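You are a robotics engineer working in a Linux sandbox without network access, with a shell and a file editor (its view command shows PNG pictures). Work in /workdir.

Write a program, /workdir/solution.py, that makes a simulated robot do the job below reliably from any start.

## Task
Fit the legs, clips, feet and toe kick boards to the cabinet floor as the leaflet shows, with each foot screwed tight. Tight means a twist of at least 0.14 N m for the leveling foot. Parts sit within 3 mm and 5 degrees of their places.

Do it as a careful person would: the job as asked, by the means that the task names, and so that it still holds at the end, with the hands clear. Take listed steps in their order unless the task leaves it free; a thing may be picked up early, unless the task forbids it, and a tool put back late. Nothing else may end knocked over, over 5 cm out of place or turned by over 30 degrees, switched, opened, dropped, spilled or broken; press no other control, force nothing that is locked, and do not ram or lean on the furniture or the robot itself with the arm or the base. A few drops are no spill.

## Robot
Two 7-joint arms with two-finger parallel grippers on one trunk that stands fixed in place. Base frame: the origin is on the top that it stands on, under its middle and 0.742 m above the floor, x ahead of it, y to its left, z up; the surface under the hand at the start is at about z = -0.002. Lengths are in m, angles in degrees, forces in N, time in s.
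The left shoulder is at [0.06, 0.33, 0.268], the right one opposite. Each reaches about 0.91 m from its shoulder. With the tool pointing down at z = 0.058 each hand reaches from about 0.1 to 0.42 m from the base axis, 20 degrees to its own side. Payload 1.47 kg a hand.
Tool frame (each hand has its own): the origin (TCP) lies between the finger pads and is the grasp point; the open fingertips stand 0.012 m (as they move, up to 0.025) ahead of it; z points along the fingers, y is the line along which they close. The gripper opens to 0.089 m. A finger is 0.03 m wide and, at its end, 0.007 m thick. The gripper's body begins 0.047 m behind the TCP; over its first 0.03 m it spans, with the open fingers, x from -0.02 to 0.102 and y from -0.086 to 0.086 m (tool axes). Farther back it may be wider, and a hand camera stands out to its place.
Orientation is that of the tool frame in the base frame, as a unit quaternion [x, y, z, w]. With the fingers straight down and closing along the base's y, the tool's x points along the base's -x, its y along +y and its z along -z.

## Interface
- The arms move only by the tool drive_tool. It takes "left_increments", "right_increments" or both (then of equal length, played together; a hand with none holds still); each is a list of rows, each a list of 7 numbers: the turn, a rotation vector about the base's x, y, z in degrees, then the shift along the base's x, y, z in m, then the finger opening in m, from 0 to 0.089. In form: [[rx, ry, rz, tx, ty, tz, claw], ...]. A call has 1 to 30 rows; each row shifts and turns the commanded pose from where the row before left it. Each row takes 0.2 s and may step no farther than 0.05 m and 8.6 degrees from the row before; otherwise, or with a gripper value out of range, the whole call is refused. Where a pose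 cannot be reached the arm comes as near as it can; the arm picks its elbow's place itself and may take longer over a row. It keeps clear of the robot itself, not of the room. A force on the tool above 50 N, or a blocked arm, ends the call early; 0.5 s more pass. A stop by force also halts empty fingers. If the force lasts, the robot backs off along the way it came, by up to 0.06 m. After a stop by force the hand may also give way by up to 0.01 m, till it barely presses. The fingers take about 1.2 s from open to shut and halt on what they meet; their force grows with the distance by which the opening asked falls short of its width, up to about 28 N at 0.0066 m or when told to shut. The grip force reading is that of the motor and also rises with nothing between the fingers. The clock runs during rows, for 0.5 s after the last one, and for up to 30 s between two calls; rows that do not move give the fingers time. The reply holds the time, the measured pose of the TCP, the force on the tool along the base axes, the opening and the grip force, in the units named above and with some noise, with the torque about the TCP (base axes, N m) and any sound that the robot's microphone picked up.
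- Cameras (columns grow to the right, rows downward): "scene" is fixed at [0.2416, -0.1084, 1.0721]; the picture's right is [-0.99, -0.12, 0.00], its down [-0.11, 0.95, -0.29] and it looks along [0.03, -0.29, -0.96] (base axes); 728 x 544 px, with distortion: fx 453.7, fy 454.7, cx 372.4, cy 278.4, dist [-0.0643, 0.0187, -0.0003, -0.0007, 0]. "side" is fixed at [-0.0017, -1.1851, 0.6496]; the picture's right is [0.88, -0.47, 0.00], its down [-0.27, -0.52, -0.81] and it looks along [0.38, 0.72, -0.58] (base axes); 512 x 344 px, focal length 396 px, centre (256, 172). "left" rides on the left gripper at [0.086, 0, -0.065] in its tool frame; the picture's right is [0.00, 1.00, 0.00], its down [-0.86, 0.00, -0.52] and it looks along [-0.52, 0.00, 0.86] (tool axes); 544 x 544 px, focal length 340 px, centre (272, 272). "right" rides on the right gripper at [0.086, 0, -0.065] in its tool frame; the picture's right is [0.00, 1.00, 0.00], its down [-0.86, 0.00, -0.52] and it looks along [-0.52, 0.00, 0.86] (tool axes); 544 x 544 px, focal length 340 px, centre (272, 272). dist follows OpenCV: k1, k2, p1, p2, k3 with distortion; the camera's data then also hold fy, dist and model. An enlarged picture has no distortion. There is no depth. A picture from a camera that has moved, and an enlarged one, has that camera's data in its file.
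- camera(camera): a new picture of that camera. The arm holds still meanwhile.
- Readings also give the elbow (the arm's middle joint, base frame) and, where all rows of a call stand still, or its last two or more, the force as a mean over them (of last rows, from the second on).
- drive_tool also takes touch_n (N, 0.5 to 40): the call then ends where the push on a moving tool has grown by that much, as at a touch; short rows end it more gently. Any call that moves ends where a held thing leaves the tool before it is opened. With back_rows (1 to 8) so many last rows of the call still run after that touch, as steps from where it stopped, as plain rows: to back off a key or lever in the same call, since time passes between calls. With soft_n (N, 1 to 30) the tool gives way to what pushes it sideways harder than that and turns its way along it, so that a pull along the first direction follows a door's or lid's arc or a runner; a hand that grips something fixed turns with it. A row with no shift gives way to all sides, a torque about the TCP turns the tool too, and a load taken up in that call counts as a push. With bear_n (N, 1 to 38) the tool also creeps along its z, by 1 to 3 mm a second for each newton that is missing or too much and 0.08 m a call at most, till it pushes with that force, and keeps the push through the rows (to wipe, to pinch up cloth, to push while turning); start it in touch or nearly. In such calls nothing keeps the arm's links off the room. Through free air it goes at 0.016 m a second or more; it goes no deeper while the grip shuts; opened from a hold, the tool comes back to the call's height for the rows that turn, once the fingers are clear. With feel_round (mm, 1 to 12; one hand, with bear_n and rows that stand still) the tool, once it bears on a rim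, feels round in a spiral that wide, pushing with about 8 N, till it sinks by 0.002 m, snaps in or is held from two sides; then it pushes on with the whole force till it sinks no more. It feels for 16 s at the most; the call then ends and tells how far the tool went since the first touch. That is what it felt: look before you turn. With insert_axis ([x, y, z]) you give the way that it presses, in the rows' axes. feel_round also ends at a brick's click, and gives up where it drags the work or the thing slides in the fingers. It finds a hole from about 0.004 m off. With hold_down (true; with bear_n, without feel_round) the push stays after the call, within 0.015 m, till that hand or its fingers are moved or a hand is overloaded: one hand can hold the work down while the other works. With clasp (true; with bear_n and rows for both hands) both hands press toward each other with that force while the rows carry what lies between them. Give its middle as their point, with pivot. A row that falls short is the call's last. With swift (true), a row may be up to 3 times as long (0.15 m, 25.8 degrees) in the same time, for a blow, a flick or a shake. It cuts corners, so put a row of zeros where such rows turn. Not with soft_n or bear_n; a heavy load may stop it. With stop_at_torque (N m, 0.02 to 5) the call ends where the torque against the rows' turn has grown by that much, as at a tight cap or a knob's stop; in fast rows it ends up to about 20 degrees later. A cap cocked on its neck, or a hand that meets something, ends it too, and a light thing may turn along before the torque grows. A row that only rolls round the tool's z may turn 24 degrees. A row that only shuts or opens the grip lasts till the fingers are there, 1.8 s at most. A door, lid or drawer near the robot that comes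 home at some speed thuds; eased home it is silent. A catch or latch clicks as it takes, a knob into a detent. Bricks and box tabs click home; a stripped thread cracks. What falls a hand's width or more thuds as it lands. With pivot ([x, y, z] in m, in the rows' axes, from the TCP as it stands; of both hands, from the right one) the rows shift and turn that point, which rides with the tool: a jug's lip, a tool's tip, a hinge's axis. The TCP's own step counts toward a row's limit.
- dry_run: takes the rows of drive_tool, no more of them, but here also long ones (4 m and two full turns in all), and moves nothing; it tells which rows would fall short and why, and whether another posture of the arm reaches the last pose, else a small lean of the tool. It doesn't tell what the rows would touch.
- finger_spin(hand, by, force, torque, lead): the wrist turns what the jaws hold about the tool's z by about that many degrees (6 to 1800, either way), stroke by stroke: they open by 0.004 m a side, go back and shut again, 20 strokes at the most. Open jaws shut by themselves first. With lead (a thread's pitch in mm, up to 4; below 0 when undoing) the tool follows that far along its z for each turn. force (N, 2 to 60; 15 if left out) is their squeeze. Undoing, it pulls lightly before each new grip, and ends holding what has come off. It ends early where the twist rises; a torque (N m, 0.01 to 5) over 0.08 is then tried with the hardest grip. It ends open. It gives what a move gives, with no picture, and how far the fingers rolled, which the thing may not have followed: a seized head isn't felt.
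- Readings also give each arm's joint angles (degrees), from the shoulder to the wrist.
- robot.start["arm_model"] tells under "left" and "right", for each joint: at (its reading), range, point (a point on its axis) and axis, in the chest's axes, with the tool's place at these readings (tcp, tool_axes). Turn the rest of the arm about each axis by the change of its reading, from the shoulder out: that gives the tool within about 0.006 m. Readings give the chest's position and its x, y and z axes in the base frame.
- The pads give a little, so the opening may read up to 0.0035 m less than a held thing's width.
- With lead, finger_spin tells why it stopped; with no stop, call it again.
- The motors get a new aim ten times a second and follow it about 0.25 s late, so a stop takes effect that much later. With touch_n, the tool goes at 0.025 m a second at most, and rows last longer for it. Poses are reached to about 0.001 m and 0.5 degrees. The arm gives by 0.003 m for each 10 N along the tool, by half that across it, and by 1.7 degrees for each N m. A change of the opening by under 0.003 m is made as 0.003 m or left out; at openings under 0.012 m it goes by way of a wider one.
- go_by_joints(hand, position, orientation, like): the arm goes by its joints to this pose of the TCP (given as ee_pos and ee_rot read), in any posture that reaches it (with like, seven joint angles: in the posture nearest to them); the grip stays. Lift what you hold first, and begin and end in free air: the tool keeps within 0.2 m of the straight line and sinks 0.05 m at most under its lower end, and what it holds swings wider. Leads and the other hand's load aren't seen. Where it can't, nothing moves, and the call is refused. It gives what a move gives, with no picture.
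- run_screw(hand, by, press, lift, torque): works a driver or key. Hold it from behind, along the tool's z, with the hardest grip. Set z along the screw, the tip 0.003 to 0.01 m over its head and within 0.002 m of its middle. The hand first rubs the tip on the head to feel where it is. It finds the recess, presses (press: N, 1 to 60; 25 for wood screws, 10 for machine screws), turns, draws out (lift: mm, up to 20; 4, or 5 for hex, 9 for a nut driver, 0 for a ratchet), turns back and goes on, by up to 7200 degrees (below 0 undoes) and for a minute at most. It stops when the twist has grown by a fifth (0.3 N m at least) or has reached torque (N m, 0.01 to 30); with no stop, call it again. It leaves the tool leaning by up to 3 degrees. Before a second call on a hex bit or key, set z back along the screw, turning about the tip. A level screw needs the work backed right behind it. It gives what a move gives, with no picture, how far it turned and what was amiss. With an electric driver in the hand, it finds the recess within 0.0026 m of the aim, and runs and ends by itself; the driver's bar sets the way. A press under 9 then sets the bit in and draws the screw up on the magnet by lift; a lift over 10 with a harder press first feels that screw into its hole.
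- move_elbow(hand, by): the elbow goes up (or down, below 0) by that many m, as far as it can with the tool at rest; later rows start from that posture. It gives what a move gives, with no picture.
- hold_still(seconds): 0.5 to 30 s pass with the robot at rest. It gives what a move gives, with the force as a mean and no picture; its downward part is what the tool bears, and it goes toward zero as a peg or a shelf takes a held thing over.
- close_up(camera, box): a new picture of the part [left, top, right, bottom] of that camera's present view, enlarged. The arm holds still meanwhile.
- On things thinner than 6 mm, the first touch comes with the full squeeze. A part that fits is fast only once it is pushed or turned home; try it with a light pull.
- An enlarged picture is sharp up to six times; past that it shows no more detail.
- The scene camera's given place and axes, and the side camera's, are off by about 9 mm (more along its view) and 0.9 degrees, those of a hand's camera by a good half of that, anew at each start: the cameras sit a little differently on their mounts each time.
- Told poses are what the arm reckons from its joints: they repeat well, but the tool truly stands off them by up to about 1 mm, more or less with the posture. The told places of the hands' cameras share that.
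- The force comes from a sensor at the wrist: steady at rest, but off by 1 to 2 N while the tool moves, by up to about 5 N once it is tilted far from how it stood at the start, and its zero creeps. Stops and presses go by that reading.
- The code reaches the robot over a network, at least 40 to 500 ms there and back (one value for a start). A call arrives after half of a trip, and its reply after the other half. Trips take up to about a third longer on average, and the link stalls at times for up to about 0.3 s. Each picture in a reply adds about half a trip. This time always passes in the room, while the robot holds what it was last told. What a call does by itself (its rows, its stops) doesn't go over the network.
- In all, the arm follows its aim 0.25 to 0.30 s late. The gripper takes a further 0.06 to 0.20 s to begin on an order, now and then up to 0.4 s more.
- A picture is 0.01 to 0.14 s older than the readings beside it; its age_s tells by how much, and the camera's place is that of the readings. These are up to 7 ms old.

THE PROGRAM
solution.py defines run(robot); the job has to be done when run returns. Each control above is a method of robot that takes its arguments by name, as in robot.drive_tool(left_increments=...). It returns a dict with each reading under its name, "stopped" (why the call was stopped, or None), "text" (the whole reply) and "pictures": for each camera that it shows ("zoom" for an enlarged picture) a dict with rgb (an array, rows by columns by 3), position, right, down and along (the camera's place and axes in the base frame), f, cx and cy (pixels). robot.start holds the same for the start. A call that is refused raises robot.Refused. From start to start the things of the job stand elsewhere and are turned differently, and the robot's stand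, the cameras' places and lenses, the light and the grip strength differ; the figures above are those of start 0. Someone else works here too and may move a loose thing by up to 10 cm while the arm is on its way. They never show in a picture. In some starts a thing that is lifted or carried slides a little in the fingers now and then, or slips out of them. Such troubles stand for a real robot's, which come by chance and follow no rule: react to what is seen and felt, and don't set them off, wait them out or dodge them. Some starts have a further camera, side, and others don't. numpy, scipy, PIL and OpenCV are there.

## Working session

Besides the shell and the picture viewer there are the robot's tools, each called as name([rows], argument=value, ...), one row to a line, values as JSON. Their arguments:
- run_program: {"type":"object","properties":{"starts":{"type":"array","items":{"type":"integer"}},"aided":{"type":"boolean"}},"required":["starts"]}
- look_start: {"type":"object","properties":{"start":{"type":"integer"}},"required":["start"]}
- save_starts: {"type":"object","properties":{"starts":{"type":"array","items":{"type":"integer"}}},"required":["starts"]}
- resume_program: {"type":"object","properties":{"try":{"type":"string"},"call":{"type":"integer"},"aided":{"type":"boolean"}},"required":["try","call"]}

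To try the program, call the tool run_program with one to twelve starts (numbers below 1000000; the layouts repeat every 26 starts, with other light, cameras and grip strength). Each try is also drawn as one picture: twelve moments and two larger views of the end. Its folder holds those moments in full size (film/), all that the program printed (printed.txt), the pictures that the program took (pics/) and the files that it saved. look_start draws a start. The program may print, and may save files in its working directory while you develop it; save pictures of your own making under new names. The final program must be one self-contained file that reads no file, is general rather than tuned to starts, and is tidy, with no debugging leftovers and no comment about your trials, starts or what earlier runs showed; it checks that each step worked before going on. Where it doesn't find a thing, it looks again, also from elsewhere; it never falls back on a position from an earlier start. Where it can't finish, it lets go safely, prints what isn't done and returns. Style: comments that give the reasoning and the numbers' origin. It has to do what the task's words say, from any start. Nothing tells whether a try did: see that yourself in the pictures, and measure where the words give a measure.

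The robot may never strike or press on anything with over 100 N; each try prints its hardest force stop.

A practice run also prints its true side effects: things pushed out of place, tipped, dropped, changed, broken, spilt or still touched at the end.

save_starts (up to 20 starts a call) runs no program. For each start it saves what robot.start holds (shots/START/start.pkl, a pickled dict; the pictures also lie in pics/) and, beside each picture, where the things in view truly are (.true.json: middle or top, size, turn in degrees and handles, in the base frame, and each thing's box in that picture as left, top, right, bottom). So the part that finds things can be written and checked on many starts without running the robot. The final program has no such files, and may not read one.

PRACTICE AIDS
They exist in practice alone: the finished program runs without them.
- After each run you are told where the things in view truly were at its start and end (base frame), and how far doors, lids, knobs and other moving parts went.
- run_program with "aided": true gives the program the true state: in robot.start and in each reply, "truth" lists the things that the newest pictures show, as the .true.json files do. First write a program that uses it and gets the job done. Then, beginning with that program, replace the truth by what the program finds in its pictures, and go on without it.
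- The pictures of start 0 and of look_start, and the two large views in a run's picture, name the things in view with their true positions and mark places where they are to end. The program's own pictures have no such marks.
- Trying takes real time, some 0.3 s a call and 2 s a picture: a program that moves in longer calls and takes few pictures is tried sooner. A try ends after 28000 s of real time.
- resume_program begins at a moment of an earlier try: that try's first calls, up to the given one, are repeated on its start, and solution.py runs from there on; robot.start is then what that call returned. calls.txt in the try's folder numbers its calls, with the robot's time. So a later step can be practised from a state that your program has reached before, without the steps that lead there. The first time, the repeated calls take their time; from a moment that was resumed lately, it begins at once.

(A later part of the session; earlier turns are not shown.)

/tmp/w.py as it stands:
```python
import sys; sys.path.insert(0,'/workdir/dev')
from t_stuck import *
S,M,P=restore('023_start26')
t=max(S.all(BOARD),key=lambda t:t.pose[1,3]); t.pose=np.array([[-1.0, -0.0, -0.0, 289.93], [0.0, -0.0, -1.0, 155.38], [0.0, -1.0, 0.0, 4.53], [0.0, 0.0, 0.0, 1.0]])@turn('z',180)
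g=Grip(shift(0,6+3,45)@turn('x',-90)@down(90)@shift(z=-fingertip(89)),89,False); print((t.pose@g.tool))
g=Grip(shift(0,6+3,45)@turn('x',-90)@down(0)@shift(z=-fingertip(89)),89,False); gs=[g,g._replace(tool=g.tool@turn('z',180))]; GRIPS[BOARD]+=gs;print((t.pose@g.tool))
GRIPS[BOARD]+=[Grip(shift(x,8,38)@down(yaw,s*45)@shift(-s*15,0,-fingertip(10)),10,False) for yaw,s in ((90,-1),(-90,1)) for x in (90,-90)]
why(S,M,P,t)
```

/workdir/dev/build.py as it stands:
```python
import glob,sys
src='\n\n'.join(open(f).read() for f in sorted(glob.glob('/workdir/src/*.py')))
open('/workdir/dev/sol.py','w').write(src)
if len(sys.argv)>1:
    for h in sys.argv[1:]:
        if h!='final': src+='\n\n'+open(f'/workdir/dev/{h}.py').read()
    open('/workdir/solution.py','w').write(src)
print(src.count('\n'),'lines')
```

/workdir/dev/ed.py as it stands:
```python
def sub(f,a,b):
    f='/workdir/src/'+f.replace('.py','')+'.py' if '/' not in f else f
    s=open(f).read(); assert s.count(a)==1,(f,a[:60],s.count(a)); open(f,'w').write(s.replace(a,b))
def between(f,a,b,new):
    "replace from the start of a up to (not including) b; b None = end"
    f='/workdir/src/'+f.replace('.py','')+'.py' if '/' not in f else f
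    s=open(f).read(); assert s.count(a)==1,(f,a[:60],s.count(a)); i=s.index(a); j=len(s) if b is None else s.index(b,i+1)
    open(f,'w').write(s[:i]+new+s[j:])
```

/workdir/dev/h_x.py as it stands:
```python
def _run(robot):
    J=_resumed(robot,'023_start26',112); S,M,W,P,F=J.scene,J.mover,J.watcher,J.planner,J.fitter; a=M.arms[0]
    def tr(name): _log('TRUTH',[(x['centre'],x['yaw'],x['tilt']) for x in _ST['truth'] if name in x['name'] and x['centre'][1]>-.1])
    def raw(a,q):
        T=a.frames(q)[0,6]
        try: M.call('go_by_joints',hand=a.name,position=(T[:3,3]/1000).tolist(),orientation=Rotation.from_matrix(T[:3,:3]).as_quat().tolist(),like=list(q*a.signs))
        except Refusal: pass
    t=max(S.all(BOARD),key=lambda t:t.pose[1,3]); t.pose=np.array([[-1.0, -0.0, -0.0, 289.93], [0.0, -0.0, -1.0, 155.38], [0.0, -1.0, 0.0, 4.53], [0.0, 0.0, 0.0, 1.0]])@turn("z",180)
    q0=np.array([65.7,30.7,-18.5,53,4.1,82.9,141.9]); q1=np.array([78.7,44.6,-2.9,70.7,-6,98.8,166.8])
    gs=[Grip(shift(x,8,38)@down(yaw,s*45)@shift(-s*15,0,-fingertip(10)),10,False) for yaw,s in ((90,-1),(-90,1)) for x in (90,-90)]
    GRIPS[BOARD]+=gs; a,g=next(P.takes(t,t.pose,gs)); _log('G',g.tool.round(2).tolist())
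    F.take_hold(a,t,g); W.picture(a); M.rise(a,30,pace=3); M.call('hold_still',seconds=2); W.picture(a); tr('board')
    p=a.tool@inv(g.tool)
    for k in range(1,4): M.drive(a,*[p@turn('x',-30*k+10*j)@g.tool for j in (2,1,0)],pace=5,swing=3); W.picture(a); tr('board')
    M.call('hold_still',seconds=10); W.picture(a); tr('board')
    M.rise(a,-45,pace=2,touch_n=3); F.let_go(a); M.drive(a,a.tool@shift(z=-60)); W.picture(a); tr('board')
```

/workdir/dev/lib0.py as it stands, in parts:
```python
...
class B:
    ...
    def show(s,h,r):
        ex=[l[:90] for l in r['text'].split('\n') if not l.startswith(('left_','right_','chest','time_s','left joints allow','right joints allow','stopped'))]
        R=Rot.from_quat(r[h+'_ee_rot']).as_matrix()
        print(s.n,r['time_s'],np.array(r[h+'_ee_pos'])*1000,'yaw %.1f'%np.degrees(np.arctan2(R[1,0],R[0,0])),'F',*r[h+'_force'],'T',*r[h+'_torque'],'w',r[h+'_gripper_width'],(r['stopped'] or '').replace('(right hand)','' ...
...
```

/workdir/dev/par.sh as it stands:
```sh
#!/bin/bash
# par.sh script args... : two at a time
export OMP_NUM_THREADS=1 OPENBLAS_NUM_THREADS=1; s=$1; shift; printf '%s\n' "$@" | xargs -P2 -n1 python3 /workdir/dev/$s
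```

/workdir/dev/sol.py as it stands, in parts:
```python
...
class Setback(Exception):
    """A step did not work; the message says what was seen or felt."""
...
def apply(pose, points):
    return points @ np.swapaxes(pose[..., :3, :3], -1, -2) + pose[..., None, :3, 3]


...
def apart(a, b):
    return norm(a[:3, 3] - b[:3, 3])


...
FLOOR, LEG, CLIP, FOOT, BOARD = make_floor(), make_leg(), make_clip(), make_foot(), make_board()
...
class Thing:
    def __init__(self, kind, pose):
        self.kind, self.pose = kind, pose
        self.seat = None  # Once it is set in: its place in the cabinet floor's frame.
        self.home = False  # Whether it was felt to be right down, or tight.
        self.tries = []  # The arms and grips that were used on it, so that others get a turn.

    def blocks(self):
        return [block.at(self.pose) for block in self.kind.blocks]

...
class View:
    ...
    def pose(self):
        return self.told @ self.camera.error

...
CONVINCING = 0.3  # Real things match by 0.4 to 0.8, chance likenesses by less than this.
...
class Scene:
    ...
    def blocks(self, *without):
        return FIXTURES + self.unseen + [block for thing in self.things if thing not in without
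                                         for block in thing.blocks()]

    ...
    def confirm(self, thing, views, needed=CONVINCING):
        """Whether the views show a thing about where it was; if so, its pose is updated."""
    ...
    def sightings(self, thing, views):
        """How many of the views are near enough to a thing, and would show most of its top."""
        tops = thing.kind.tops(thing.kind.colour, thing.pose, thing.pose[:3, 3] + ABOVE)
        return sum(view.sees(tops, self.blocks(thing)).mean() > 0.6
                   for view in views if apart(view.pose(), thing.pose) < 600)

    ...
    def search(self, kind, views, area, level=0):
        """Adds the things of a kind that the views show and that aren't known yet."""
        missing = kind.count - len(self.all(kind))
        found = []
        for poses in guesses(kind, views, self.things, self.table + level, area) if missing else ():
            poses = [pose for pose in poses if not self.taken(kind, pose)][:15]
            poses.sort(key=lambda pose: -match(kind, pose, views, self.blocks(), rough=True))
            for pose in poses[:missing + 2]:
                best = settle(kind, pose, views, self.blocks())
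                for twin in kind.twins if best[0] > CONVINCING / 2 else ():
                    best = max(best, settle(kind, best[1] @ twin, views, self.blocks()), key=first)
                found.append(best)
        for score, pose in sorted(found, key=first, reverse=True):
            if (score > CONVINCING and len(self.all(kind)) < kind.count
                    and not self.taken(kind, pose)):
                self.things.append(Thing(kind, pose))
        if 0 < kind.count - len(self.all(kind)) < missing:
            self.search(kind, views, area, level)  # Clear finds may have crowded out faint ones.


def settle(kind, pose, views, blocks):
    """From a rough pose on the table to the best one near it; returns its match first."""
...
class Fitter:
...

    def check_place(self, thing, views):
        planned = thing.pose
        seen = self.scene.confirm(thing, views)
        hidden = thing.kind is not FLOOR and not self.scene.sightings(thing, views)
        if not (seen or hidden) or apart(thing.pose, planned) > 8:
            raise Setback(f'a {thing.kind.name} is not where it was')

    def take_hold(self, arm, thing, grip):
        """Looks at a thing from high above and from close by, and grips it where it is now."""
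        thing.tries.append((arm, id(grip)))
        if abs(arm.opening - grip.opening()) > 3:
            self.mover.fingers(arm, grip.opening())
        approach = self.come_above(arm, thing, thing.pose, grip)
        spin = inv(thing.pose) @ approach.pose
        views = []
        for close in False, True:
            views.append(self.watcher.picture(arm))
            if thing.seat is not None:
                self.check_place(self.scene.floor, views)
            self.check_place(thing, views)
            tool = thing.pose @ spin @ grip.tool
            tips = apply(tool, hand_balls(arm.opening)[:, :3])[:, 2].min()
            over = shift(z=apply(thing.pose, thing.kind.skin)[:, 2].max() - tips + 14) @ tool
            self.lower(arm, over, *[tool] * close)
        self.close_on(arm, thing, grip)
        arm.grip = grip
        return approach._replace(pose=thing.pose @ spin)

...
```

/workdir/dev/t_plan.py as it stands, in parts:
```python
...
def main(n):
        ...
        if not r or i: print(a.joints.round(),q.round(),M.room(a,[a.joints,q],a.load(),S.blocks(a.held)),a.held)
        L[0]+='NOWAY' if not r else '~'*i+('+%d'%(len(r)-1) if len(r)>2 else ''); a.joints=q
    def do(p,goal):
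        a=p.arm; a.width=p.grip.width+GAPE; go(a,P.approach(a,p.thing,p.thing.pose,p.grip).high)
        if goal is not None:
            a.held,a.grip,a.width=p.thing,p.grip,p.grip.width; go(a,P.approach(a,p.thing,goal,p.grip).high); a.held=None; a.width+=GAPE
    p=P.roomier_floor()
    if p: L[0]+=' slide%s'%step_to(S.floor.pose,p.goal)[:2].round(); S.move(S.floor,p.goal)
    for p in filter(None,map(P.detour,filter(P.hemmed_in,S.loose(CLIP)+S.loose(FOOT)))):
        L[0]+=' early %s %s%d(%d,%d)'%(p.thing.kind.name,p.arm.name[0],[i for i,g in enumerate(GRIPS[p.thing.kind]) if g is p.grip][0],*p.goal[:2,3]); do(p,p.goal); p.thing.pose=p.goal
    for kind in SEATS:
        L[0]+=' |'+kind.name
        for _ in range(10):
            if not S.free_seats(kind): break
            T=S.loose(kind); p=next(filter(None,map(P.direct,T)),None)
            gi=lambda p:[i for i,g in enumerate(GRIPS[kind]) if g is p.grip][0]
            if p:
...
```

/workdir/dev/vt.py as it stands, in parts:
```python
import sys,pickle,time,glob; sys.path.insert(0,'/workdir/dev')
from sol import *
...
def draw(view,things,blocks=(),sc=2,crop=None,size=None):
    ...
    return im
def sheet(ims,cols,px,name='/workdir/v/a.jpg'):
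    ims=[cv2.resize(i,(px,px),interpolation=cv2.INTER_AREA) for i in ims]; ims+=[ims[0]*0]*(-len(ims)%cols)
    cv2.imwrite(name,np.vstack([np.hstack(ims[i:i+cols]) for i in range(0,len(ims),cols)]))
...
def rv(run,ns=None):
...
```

resume_program(try="023_start26", call=112, aided=true)

```text
start 26: the program ran to its end; ended at 240 s after 4 calls; force stops 0; side effects: none; picture: runs/026_start26/film.png
truly, at the start (base frame, m): cabinet floor middle [0.32, -0.337, 0.018], turned -90.0 degrees; cabinet leg middle [0.086, -0.201, 0.041], turned 29.0 degrees; toe kick clip middle [0.363, -0.825, 0.006], turned -104.0 degrees; cabinet leg middle [0.314, -0.07, 0.041], turned -90.0 degrees; toe kick clip middle [0.144, -0.527, 0.006], turned 143.0 degrees; cabinet leg middle [0.297, 0.017, 0.041], turned 16.0 degrees; toe kick clip middle [0.259, -0.791, 0.006], turned -30.0 degrees; cabinet leg middle [0.156, -0.091, 0.041], turned 37.0 degrees; toe kick clip middle [0.454, -0.785, 0.006], turned -35.0 degrees; toe kick board middle [0.328, -0.154, 0.049], turned -176.0 degrees; toe kick board middle [0.339, -0.53, 0.049], turned 3.0 degrees; leveling foot middle [0.197, -0.609, 0.02], turned -153.0 degrees; leveling foot middle [0.104, -0.663, 0.016], turned 11.0 degrees; leveling foot middle [0.233, -0.709, 0.016], turned -85.0 degrees; leveling foot middle [0.366, -0.72, 0.016], turned -25.0 degrees; leaflet middle [0.588, -0.132, 0.131], turned 91.0 degrees
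truly, at the end (base frame, m): cabinet floor middle [0.32, -0.337, 0.018], turned -90.0 degrees; cabinet leg middle [0.086, -0.201, 0.041], turned 29.0 degrees; toe kick clip middle [0.363, -0.825, 0.006], turned -104.0 degrees; cabinet leg middle [0.314, -0.07, 0.041], turned -90.0 degrees; toe kick clip middle [0.144, -0.527, 0.006], turned 143.0 degrees; cabinet leg middle [0.297, 0.017, 0.041], turned 16.0 degrees; toe kick clip middle [0.259, -0.791, 0.006], turned -30.0 degrees; cabinet leg middle [0.156, -0.091, 0.041], turned 37.0 degrees; toe kick clip middle [0.454, -0.785, 0.006], turned -35.0 degrees; toe kick board middle [0.29, 0.111, 0.012], turned 180.0 degrees; toe kick board middle [0.339, -0.53, 0.049], turned 3.0 degrees; leveling foot middle [0.197, -0.609, 0.02], turned -153.0 degrees; leveling foot middle [0.104, -0.663, 0.016], turned 11.0 degrees; leveling foot middle [0.233, -0.709, 0.016], turned -85.0 degrees; leveling foot middle [0.366, -0.72, 0.016], turned -25.0 degrees; short brass trim middle [0.329, 0.192, 0.007], turned -89.0 degrees
CRASH Setback('a board is not where it was')
```

```bash
cd /workdir && cut -c1-230 runs/026_start26/log.txt | grep -v " go " | head -60
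```

```text
   0    0.0 G [[0.0, 1.0, 0.0, 90.0], [0.71, -0.0, -0.71, 35.94], [-0.71, 0.0, -0.71, 44.73], [0.0, 0.0, 0.0, 1.0]]
   1  232.0    r d1(0.0 0.0 0.0 0.0)  [290.4 -62.5 346.8|-89.9 t20.0] F 0.2 0.2 0.1 T0.01 w25.6 
   4  239.0   confirm board False m0.12 step 0.0 0.0 0.0 0.0 0.0 0.0 true-est 0.1 0.6 0.2 tilt 90
   4  239.0 !! SETBACK a board is not where it was
   4  239.0 Traceback (most recent call last):
  File "solution.py", line 1998, in run
    try: _run(_Robot(robot))
         ~~~~^^^^^^^^^^^^^^^
  File "solution.py", line 2036, in _run
    F.take_hold(a,t,g); W.picture(a); M.rise(a,30,pace=3); M.call('hold_still',seconds=2); W.picture(a); tr('board')
    ~~~~~~~~~~~^^^^^^^
  File "solution.py", line 1620, in take_hold
    self.check_place(thing, views)
    ~~~~~~~~~~~~~~~~^^^^^^^^^^^^^^
  File "solution.py", line 1606, in check_place
    raise Setback(f'a {thing.kind.name} is not where it was')
<run_path>.Setback: a board is not where it was

   4  239.0 end real 7 cpu 0
```

```bash
cd /workdir && cat > /tmp/e.py <<'E'
from ed import *
between('80_fitting','    def check_place(self','    def take_hold','''    def check_place(self, thing, views):
        """Updates a thing's pose. One that was missed before, and then found in place by a look
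        from all round, just shows badly from here."""
        planned = thing.pose
        seen = self.scene.confirm(thing, views)
        hidden = thing.kind is not FLOOR and not self.scene.sightings(thing, views)
        if not (seen or hidden or thing.missed) or apart(thing.pose, planned) > 8:
            thing.missed = not seen
            raise Setback(f'a {thing.kind.name} is not where it was')

''')
sub('30_parts','''        self.tries = []''','''        self.missed = False  # Whether a look from above has failed to show it.
        self.tries = []''')
sub('45_scene','''                for twin in kind.twins if best[0] > CONVINCING / 2 else ():
                    best = max(best, settle(kind, best[1] @ twin, views, self.blocks()), key=first)
''','''                for twin in kind.twins if best[0] > CONVINCING / 2 else ():
                    other = best[1] @ twin
                    if apply(other, kind.skin)[:, 2].min() > self.table - 5:
                        best = max(best, settle(kind, other, views, self.blocks()), key=first)
''')
E
PYTHONPATH=dev python3 /tmp/e.py; sed -i 's/^    F.take_hold(a,t,g); W.picture/    t.missed=True; F.take_hold(a,t,g); W.picture/' dev/h_x.py; python3 dev/build.py h_log h_rest h_x
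```

```text
2046 lines
```

resume_program(try="023_start26", call=112, aided=true)

```text
start 26: the program ran to its end; ended at 252 s after 10 calls; force stops 0; side effects: none; picture: runs/027_start26/film.png
truly, at the start (base frame, m): cabinet floor middle [0.32, -0.337, 0.018], turned -90.0 degrees; cabinet leg middle [0.086, -0.201, 0.041], turned 29.0 degrees; toe kick clip middle [0.363, -0.825, 0.006], turned -104.0 degrees; cabinet leg middle [0.314, -0.07, 0.041], turned -90.0 degrees; toe kick clip middle [0.144, -0.527, 0.006], turned 143.0 degrees; cabinet leg middle [0.297, 0.017, 0.041], turned 16.0 degrees; toe kick clip middle [0.259, -0.791, 0.006], turned -30.0 degrees; cabinet leg middle [0.156, -0.091, 0.041], turned 37.0 degrees; toe kick clip middle [0.454, -0.785, 0.006], turned -35.0 degrees; toe kick board middle [0.328, -0.154, 0.049], turned -176.0 degrees; toe kick board middle [0.339, -0.53, 0.049], turned 3.0 degrees; leveling foot middle [0.197, -0.609, 0.02], turned -153.0 degrees; leveling foot middle [0.104, -0.663, 0.016], turned 11.0 degrees; leveling foot middle [0.233, -0.709, 0.016], turned -85.0 degrees; leveling foot middle [0.366, -0.72, 0.016], turned -25.0 degrees; leaflet middle [0.588, -0.132, 0.131], turned 91.0 degrees
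truly, at the end (base frame, m): cabinet floor middle [0.32, -0.337, 0.018], turned -90.0 degrees; toe kick clip middle [0.363, -0.825, 0.006], turned -104.0 degrees; cabinet leg middle [0.314, -0.07, 0.041], turned -90.0 degrees; toe kick clip middle [0.144, -0.527, 0.006], turned 143.0 degrees; cabinet leg middle [0.297, 0.017, 0.041], turned 16.0 degrees; toe kick clip middle [0.259, -0.791, 0.006], turned -30.0 degrees; cabinet leg middle [0.156, -0.091, 0.041], turned 37.0 degrees; toe kick clip middle [0.454, -0.785, 0.006], turned -35.0 degrees; toe kick board middle [0.286, 0.111, 0.012], turned 179.0 degrees; toe kick board middle [0.339, -0.53, 0.049], turned 3.0 degrees; leveling foot middle [0.197, -0.609, 0.02], turned -153.0 degrees; leveling foot middle [0.104, -0.663, 0.016], turned 11.0 degrees; leveling foot middle [0.233, -0.709, 0.016], turned -85.0 degrees; leveling foot middle [0.366, -0.72, 0.016], turned -25.0 degrees; short brass trim middle [0.329, 0.192, 0.007], turned -89.0 degrees; short brass trim middle [0.328, 0.247, 0.007], turned -89.0 degrees
CRASH Setback('stopped in row 6 (right hand): the held thing left the tool; the commanded pose is now the measured one')
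```

```bash
cd /workdir && cut -c1-200 runs/027_start26/log.txt | grep -v " go " | head -40
```

```text
   0    0.0 G [[0.0, 1.0, 0.0, 90.0], [0.71, -0.0, -0.71, 35.94], [-0.71, 0.0, -0.71, 44.73], [0.0, 0.0, 0.0, 1.0]]
   1  232.0    r d1(0.0 0.0 0.0 0.0)  [290.4 -62.5 346.8|-89.9 t20.0] F 0.2 0.2 0.1 T0.01 w25.6 
   4  239.0   confirm board False m0.12 step 0.0 0.0 0.0 0.0 0.0 0.0 true-est 0.1 0.6 0.2 tilt 90
   5  245.3    r d24(0.1 -0.1 0.3 -118.5) to5 [380.2 110.3 62.4|89.9 t44.7] F 0.0 -0.1 -0.3 T-0.01 w25.6 
   6  245.3   confirm board False m0.26 step 0.0 0.0 0.0 0.0 0.0 0.0 true-est 0.1 0.6 0.2 tilt 90
   7  248.0    r d6(0.1 -0.3 0.4 -21.9) to5 [379.6 111.0 41.4|90.4 t44.9] F 0.3 0.0 0.0 T0.02 w25.6 
   8  249.7    r d1(0.0 0.0 0.0 0.0)  [379.6 110.9 41.6|90.4 t44.9] F 0.1 0.3 -0.2 T-0.01 w9.6 
  10  252.0    r d10(0.0 0.0 0.0 30.0)  [379.8 111.2 57.2|90.4 t44.9] F 0.4 0.1 -0.2 T0.02 w0.0 STOP stopped in row 6 (right hand): the held thing left the tool;
  10  252.0 !! SETBACK stopped in row 6 (right hand): the held thing left the tool; the commanded pose is now the measured one
  10  252.0 Traceback (most recent call last):
  File "solution.py", line 2004, in run
    try: _run(_Robot(robot))
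         ~~~~^^^^^^^^^^^^^^^
  File "solution.py", line 2042, in _run
    t.missed=True; F.take_hold(a,t,g); W.picture(a); M.rise(a,30,pace=3); M.call('hold_still',seconds=2); W.picture(a); tr('board')
                                                     ~~~~~~^^^^^^^^^^^^^
  File "solution.py", line 1028, in rise
    return self.drive(arm, shift(z=height) @ arm.tool, **options)
           ~~~~~~~~~~^^^^^^^^^^^^^^^^^^^^^^^^^^^^^^^^^^^^^^^^^^^^
  File "solution.py", line 1022, in drive
    raise Setback(stopped)
<run_path>.Setback: stopped in row 6 (right hand): the held thing left the tool; the commanded pose is now the measured one

  10  252.0 end real 19 cpu 1
```

```bash
cd /workdir && cat > dev/show.py <<'E'
import sys; sys.path.insert(0,'/workdir/dev')
from vt import *
import os
# show.py run:n1,n2 run:a-b ...  (env O=1 overlay, PX, C)
ims=[]
for a in sys.argv[1:]:
    run,ns=a.split(':'); ns=range(int(ns.split('-')[0]),int(ns.split('-')[1])+1) if '-' in ns else list(map(int,ns.split(',')))
    for n,v in rv(run.replace('_','_start'),ns).items():
        if n in ns:
            v.camera.error=v.rec['error']; im=draw(v,v.S.things if os.environ.get('O') else []); cv2.putText(im,f'{run}:{n}',(10,50),0,1.6,(0,255,255),4); ims.append(im)
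if os.path.exists('/workdir/v/a.jpg'): os.remove('/workdir/v/a.jpg')
sheet(ims,min(len(ims),int(os.environ.get('C',3))),int(os.environ.get('PX',450)))
E
O=1 PX=520 python3 dev/show.py 027_26:4,6,9
```

```text
(no output)
```

View /workdir/v/a.jpg

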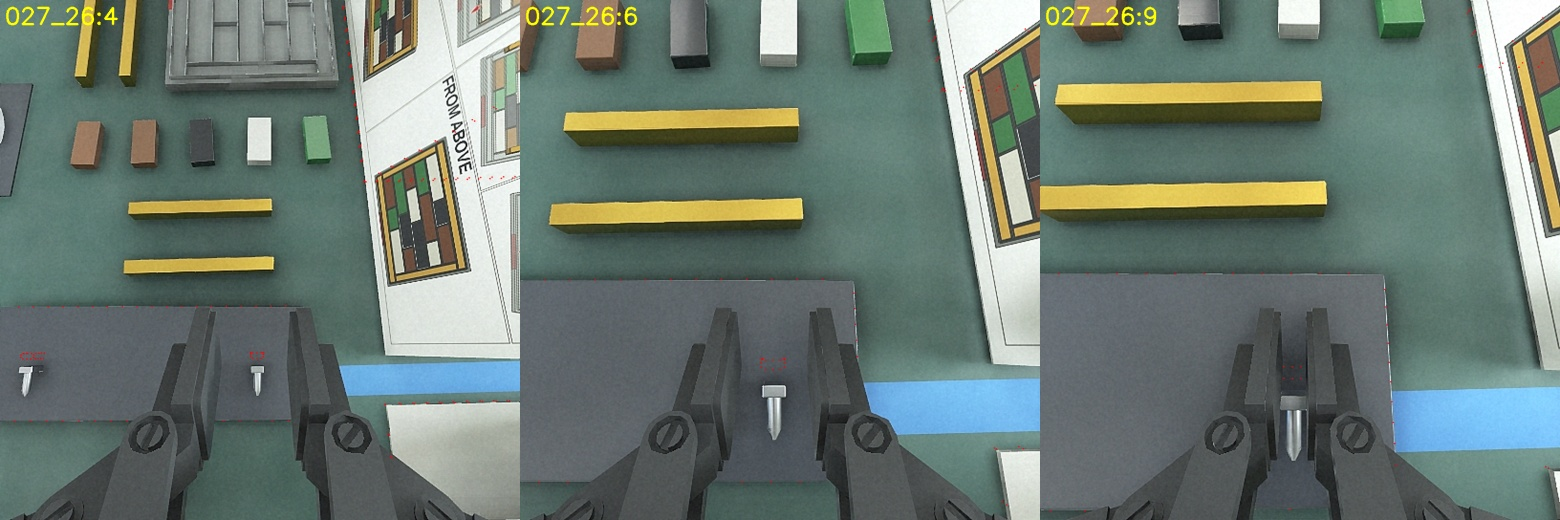

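```bash
cd /workdir && sed -i "s/@turn('z',180)$/@turn('z',180)@shift(z=90)@turn('y',180)/" /tmp/w.py; python3 /tmp/w.py | tail -3 | head -1; sed -i 's/@turn("z",180)$/@turn("z",180)@shift(z=90)@turn("y",180)/' dev/h_x.py; python3 dev/build.py h_log h_rest h_x
```

```text
[('right', [93]), ('left', [93]), ('right', [95]), ('left', [95])]
2046 lines
```

resume_program(try="023_start26", call=112, aided=true)

```text
start 26: the program ran to its end; ended at 286 s after 24 calls; force stops 0; side effects: none; picture: runs/028_start26/film.png
truly, at the start (base frame, m): cabinet floor middle [0.32, -0.337, 0.018], turned -90.0 degrees; cabinet leg middle [0.086, -0.201, 0.041], turned 29.0 degrees; toe kick clip middle [0.363, -0.825, 0.006], turned -104.0 degrees; cabinet leg middle [0.314, -0.07, 0.041], turned -90.0 degrees; toe kick clip middle [0.144, -0.527, 0.006], turned 143.0 degrees; cabinet leg middle [0.297, 0.017, 0.041], turned 16.0 degrees; toe kick clip middle [0.259, -0.791, 0.006], turned -30.0 degrees; cabinet leg middle [0.156, -0.091, 0.041], turned 37.0 degrees; toe kick clip middle [0.454, -0.785, 0.006], turned -35.0 degrees; toe kick board middle [0.328, -0.154, 0.049], turned -176.0 degrees; toe kick board middle [0.339, -0.53, 0.049], turned 3.0 degrees; leveling foot middle [0.197, -0.609, 0.02], turned -153.0 degrees; leveling foot middle [0.104, -0.663, 0.016], turned 11.0 degrees; leveling foot middle [0.233, -0.709, 0.016], turned -85.0 degrees; leveling foot middle [0.366, -0.72, 0.016], turned -25.0 degrees; leaflet middle [0.588, -0.132, 0.131], turned 91.0 degrees
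truly, at the end (base frame, m): cabinet floor middle [0.32, -0.337, 0.018], turned -90.0 degrees; cabinet leg middle [0.086, -0.201, 0.041], turned 29.0 degrees; toe kick clip middle [0.363, -0.825, 0.006], turned -104.0 degrees; cabinet leg middle [0.314, -0.07, 0.041], turned -90.0 degrees; toe kick clip middle [0.144, -0.527, 0.006], turned 143.0 degrees; cabinet leg middle [0.297, 0.017, 0.041], turned 16.0 degrees; toe kick clip middle [0.259, -0.791, 0.006], turned -30.0 degrees; cabinet leg middle [0.156, -0.091, 0.041], turned 37.0 degrees; toe kick clip middle [0.454, -0.785, 0.006], turned -35.0 degrees; toe kick board middle [0.29, 0.099, 0.012], turned -180.0 degrees; toe kick board middle [0.339, -0.53, 0.049], turned 3.0 degrees; leveling foot middle [0.197, -0.609, 0.02], turned -153.0 degrees; leveling foot middle [0.104, -0.663, 0.016], turned 11.0 degrees; leveling foot middle [0.233, -0.709, 0.016], turned -85.0 degrees; leveling foot middle [0.366, -0.72, 0.016], turned -25.0 degrees; board stand middle [0.327, -0.147, 0.007], turned 4.0 degrees
```

```bash
cd /workdir && cut -c1-200 runs/028_start26/log.txt | grep -v " go " | grep "^ *[0-9]" | head -40
```

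```text
   0    0.0 G [[0.0, 1.0, 0.0, -90.0], [0.71, -0.0, -0.71, 35.94], [-0.71, 0.0, -0.71, 44.73], [0.0, 0.0, 0.0, 1.0]]
   1  232.1    r d1(0.0 0.0 0.0 0.0)  [290.4 -62.5 346.8|-89.9 t20.0] F -0.1 0.4 -0.1 T-0.01 w25.6 
   4  236.7   confirm board True m0.68 step 0.3 0.5 -0.0 0.0 0.0 -0.0 true-est -0.3 0.1 0.2 tilt 90
   5  243.2    r d24(-0.2 0.3 0.6 -118.6) to5 [380.0 110.0 63.1|-90.4 t44.9] F -0.1 0.0 0.1 T0.05 w25.6 
   6  243.2   confirm board True m0.75 step -0.2 0.0 -0.0 0.0 0.0 -0.0 true-est -0.1 0.1 0.2 tilt 90
   7  245.9    r d6(0.4 0.1 0.5 -22.6) to5 [379.8 110.5 40.4|-90.0 t45.4] F -0.1 0.5 0.1 T0.05 w25.6 
   8  247.6    r d1(0.0 0.0 0.0 0.0)  [379.9 110.5 40.5|-90.0 t45.4] F 0.1 0.2 0.6 T0.02 w10.0 
  10  251.0    r d10(0.0 0.0 0.0 30.0)  [380.1 111.2 70.6|-89.7 t45.3] F -0.2 0.2 -1.8 T0.06 w10.0 
  12  253.9 TRUTH [([0.29, 0.112, 0.04], -180.0, 90)]
  13  257.7    r d12(-0.0 0.0 -23.9 17.7)  [380.5 86.9 88.4|-89.8 t15.5] F 0.0 0.3 -2.4 T0.01 w10.0 
  14  257.7 TRUTH [([0.29, 0.101, 0.06], -179.0, 62)]
  15  261.6    r d12(-0.2 -0.4 -29.2 3.0)  [379.9 58.0 91.4|-90.1 t15.0] F 0.4 0.2 -1.6 T0.01 w10.8 
  16  261.6 TRUTH [([0.291, 0.075, 0.062], -174.0, 40)]
  17  265.6    r d12(-0.0 0.2 -27.5 -11.8)  [379.6 29.8 79.0|-90.0 t44.8] F 0.3 0.3 -1.8 T0.02 w10.4 
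  18  265.6 TRUTH [([0.29, 0.059, 0.064], -178.0, 18)]
  20  277.1 TRUTH [([0.29, 0.058, 0.064], -178.0, 19)]
  21  282.2    r d23(0.0 0.0 0.0 -45.0) to3 [380.4 30.4 47.4|-90.3 t44.8] F 0.9 0.2 0.3 T0.02 w10.0 STOP stopped in row 18 (right hand): the force on the tool change
  22  283.7    r d1(0.0 0.0 0.0 0.0)  [380.4 30.4 47.3|-90.3 t44.8] F 0.4 0.7 0.2 T0.03 w25.6 
  23  285.1    r d3(0.0 0.0 -42.3 42.6)  [379.8 -12.5 90.3|-90.3 t44.8] F 0.3 0.1 0.0 T0.01 w25.6 
  24  285.1 TRUTH [([0.29, 0.099, 0.012], -180.0, 90)]
  24  285.1 end real 58 cpu 1
```

```bash
cd /workdir; sed -i 's/filter(P.hemmed_in,S.loose(CLIP)+S.loose(FOOT))/filter(P.hemmed_in,S.loose(LEG)+S.loose(CLIP)+S.loose(FOOT))/' dev/t_plan.py; time dev/par.sh t_plan.py 0 1 2 4 7 8 9 13 16 19 21 23 022_start3 022_start5 023_start52 023_start78 2>&1 | cut -c1-230; python3 dev/build.py h_log
```

```text
1 13s  slide[29. -8.] |leg r0 r0 r3 r2 |clip r0 r0 r4 viar11(229,20,0) r25 |foot r0(r320) r0(r320) r0(r240) r1(r10) |board r0 r0
0 13s  slide[10.  3.] |leg r0 r1 r0 r0 |clip r0 r0 r0 r0 |foot r0(r320) r0(r320) r0(r320) r0(r320) |board r0 r2
4 14s  slide[20.  0.] |leg r0 r0 r0 r0 |clip r0 r0 r0 r0 |foot r0(r320) r0(r320) r4(r190) r0(r320) |board r0 r0
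2 18s  |leg l0 l2 l3 r0 |clip r0 r0 r1 viar15(347,257,0) l0 |foot r0(r320) r0(r320) r0(r180) viar10(126,-100,51) r2(r320) |board r0 r0
7 14s  |leg l0 l0 l0 r0 |clip r0 r2 r0 r0 |foot r0(r320) r0(r320) r0(r320) viar8(286,250,51) r4(r320) |board r0 r0
8 12s  |leg r9 r2 r0 r0 |clip r0 r0 r0 r0 |foot r0(r320) r0(r320) r0(r320) r0(r320) |board r0 r0
13 18s  |leg r0 r0 r0 r0 |clip r0 r0 r0 r0 |foot r0(r320) r0(r320) r0(r320) viar11(330,130,51) r3(r320) |board r0 l2
9 26s  |leg l0 l1 l0 l1 |clip r4 r0 viar72(299,420,0) l0 vial69(299,420,0) l3 |foot l0(l320) r0(r320) r0(l320) vial37(320,423,51)+2 l2(l320) |board l0 r0
16 17s  |leg l0 l0 l7 l0 |clip r0 r0 r3 viar74(327,342,0) l0 |foot r4(r320) r0(r320) r0(l320) r0(l320) |board l20 l0
19 19s  slide[35. 20.] |leg r0 r1 r0 r7 |clip r0 r0 r0 viar66(239,110,0) r2 |foot r0(r320) r0(r240) r0(r220) r0(r320) |board r0 r26
21 14s  slide[ 35. -20.] |leg r0 r1 r7 r1 |clip r0 r2 r3 r25 |foot r0(r320) r1(r170) r3(r60) r3(r290) |board r0 r0
23 15s  slide[10.  3.] |leg r1 r0 r0 r0 |clip r0 r0 r1 r2 |foot r0(r320) r0(r300) r4(r200) viar5(329,70,0) r0(r320) |board r0 r6
022_start3 16s  early clip r119(217,137) |leg r0 r0 r0 r0 |clip r0 r0 r0 r1 |foot r0(r320) r2(r320) r0(r210) r0(r320) |board r0 r0
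022_start5 13s  |leg r0 r0 r0 r1 |clip r0 r0 r1 r0 |foot r0(r320) r0(r320) r0(r320) r0(r320) |board r0 r0
023_start52 14s  slide[39. 10.] |leg r1 r0 r0 r0 |clip r0 r0 r2 r0 |foot r0(r320) r0(r320) r0(r210) r0(r320) |board r0 r2
023_start78 16s  |leg r0 r0 r0 r0 |clip r0 r0 r0 viar10(229,100,0) r0 |foot r0(r320) r0(r320) r0(r320) r0(r320) |board r0 r0
2006 lines
real	2m18.155s
user	4m19.275s
sys	0m3.136s
```

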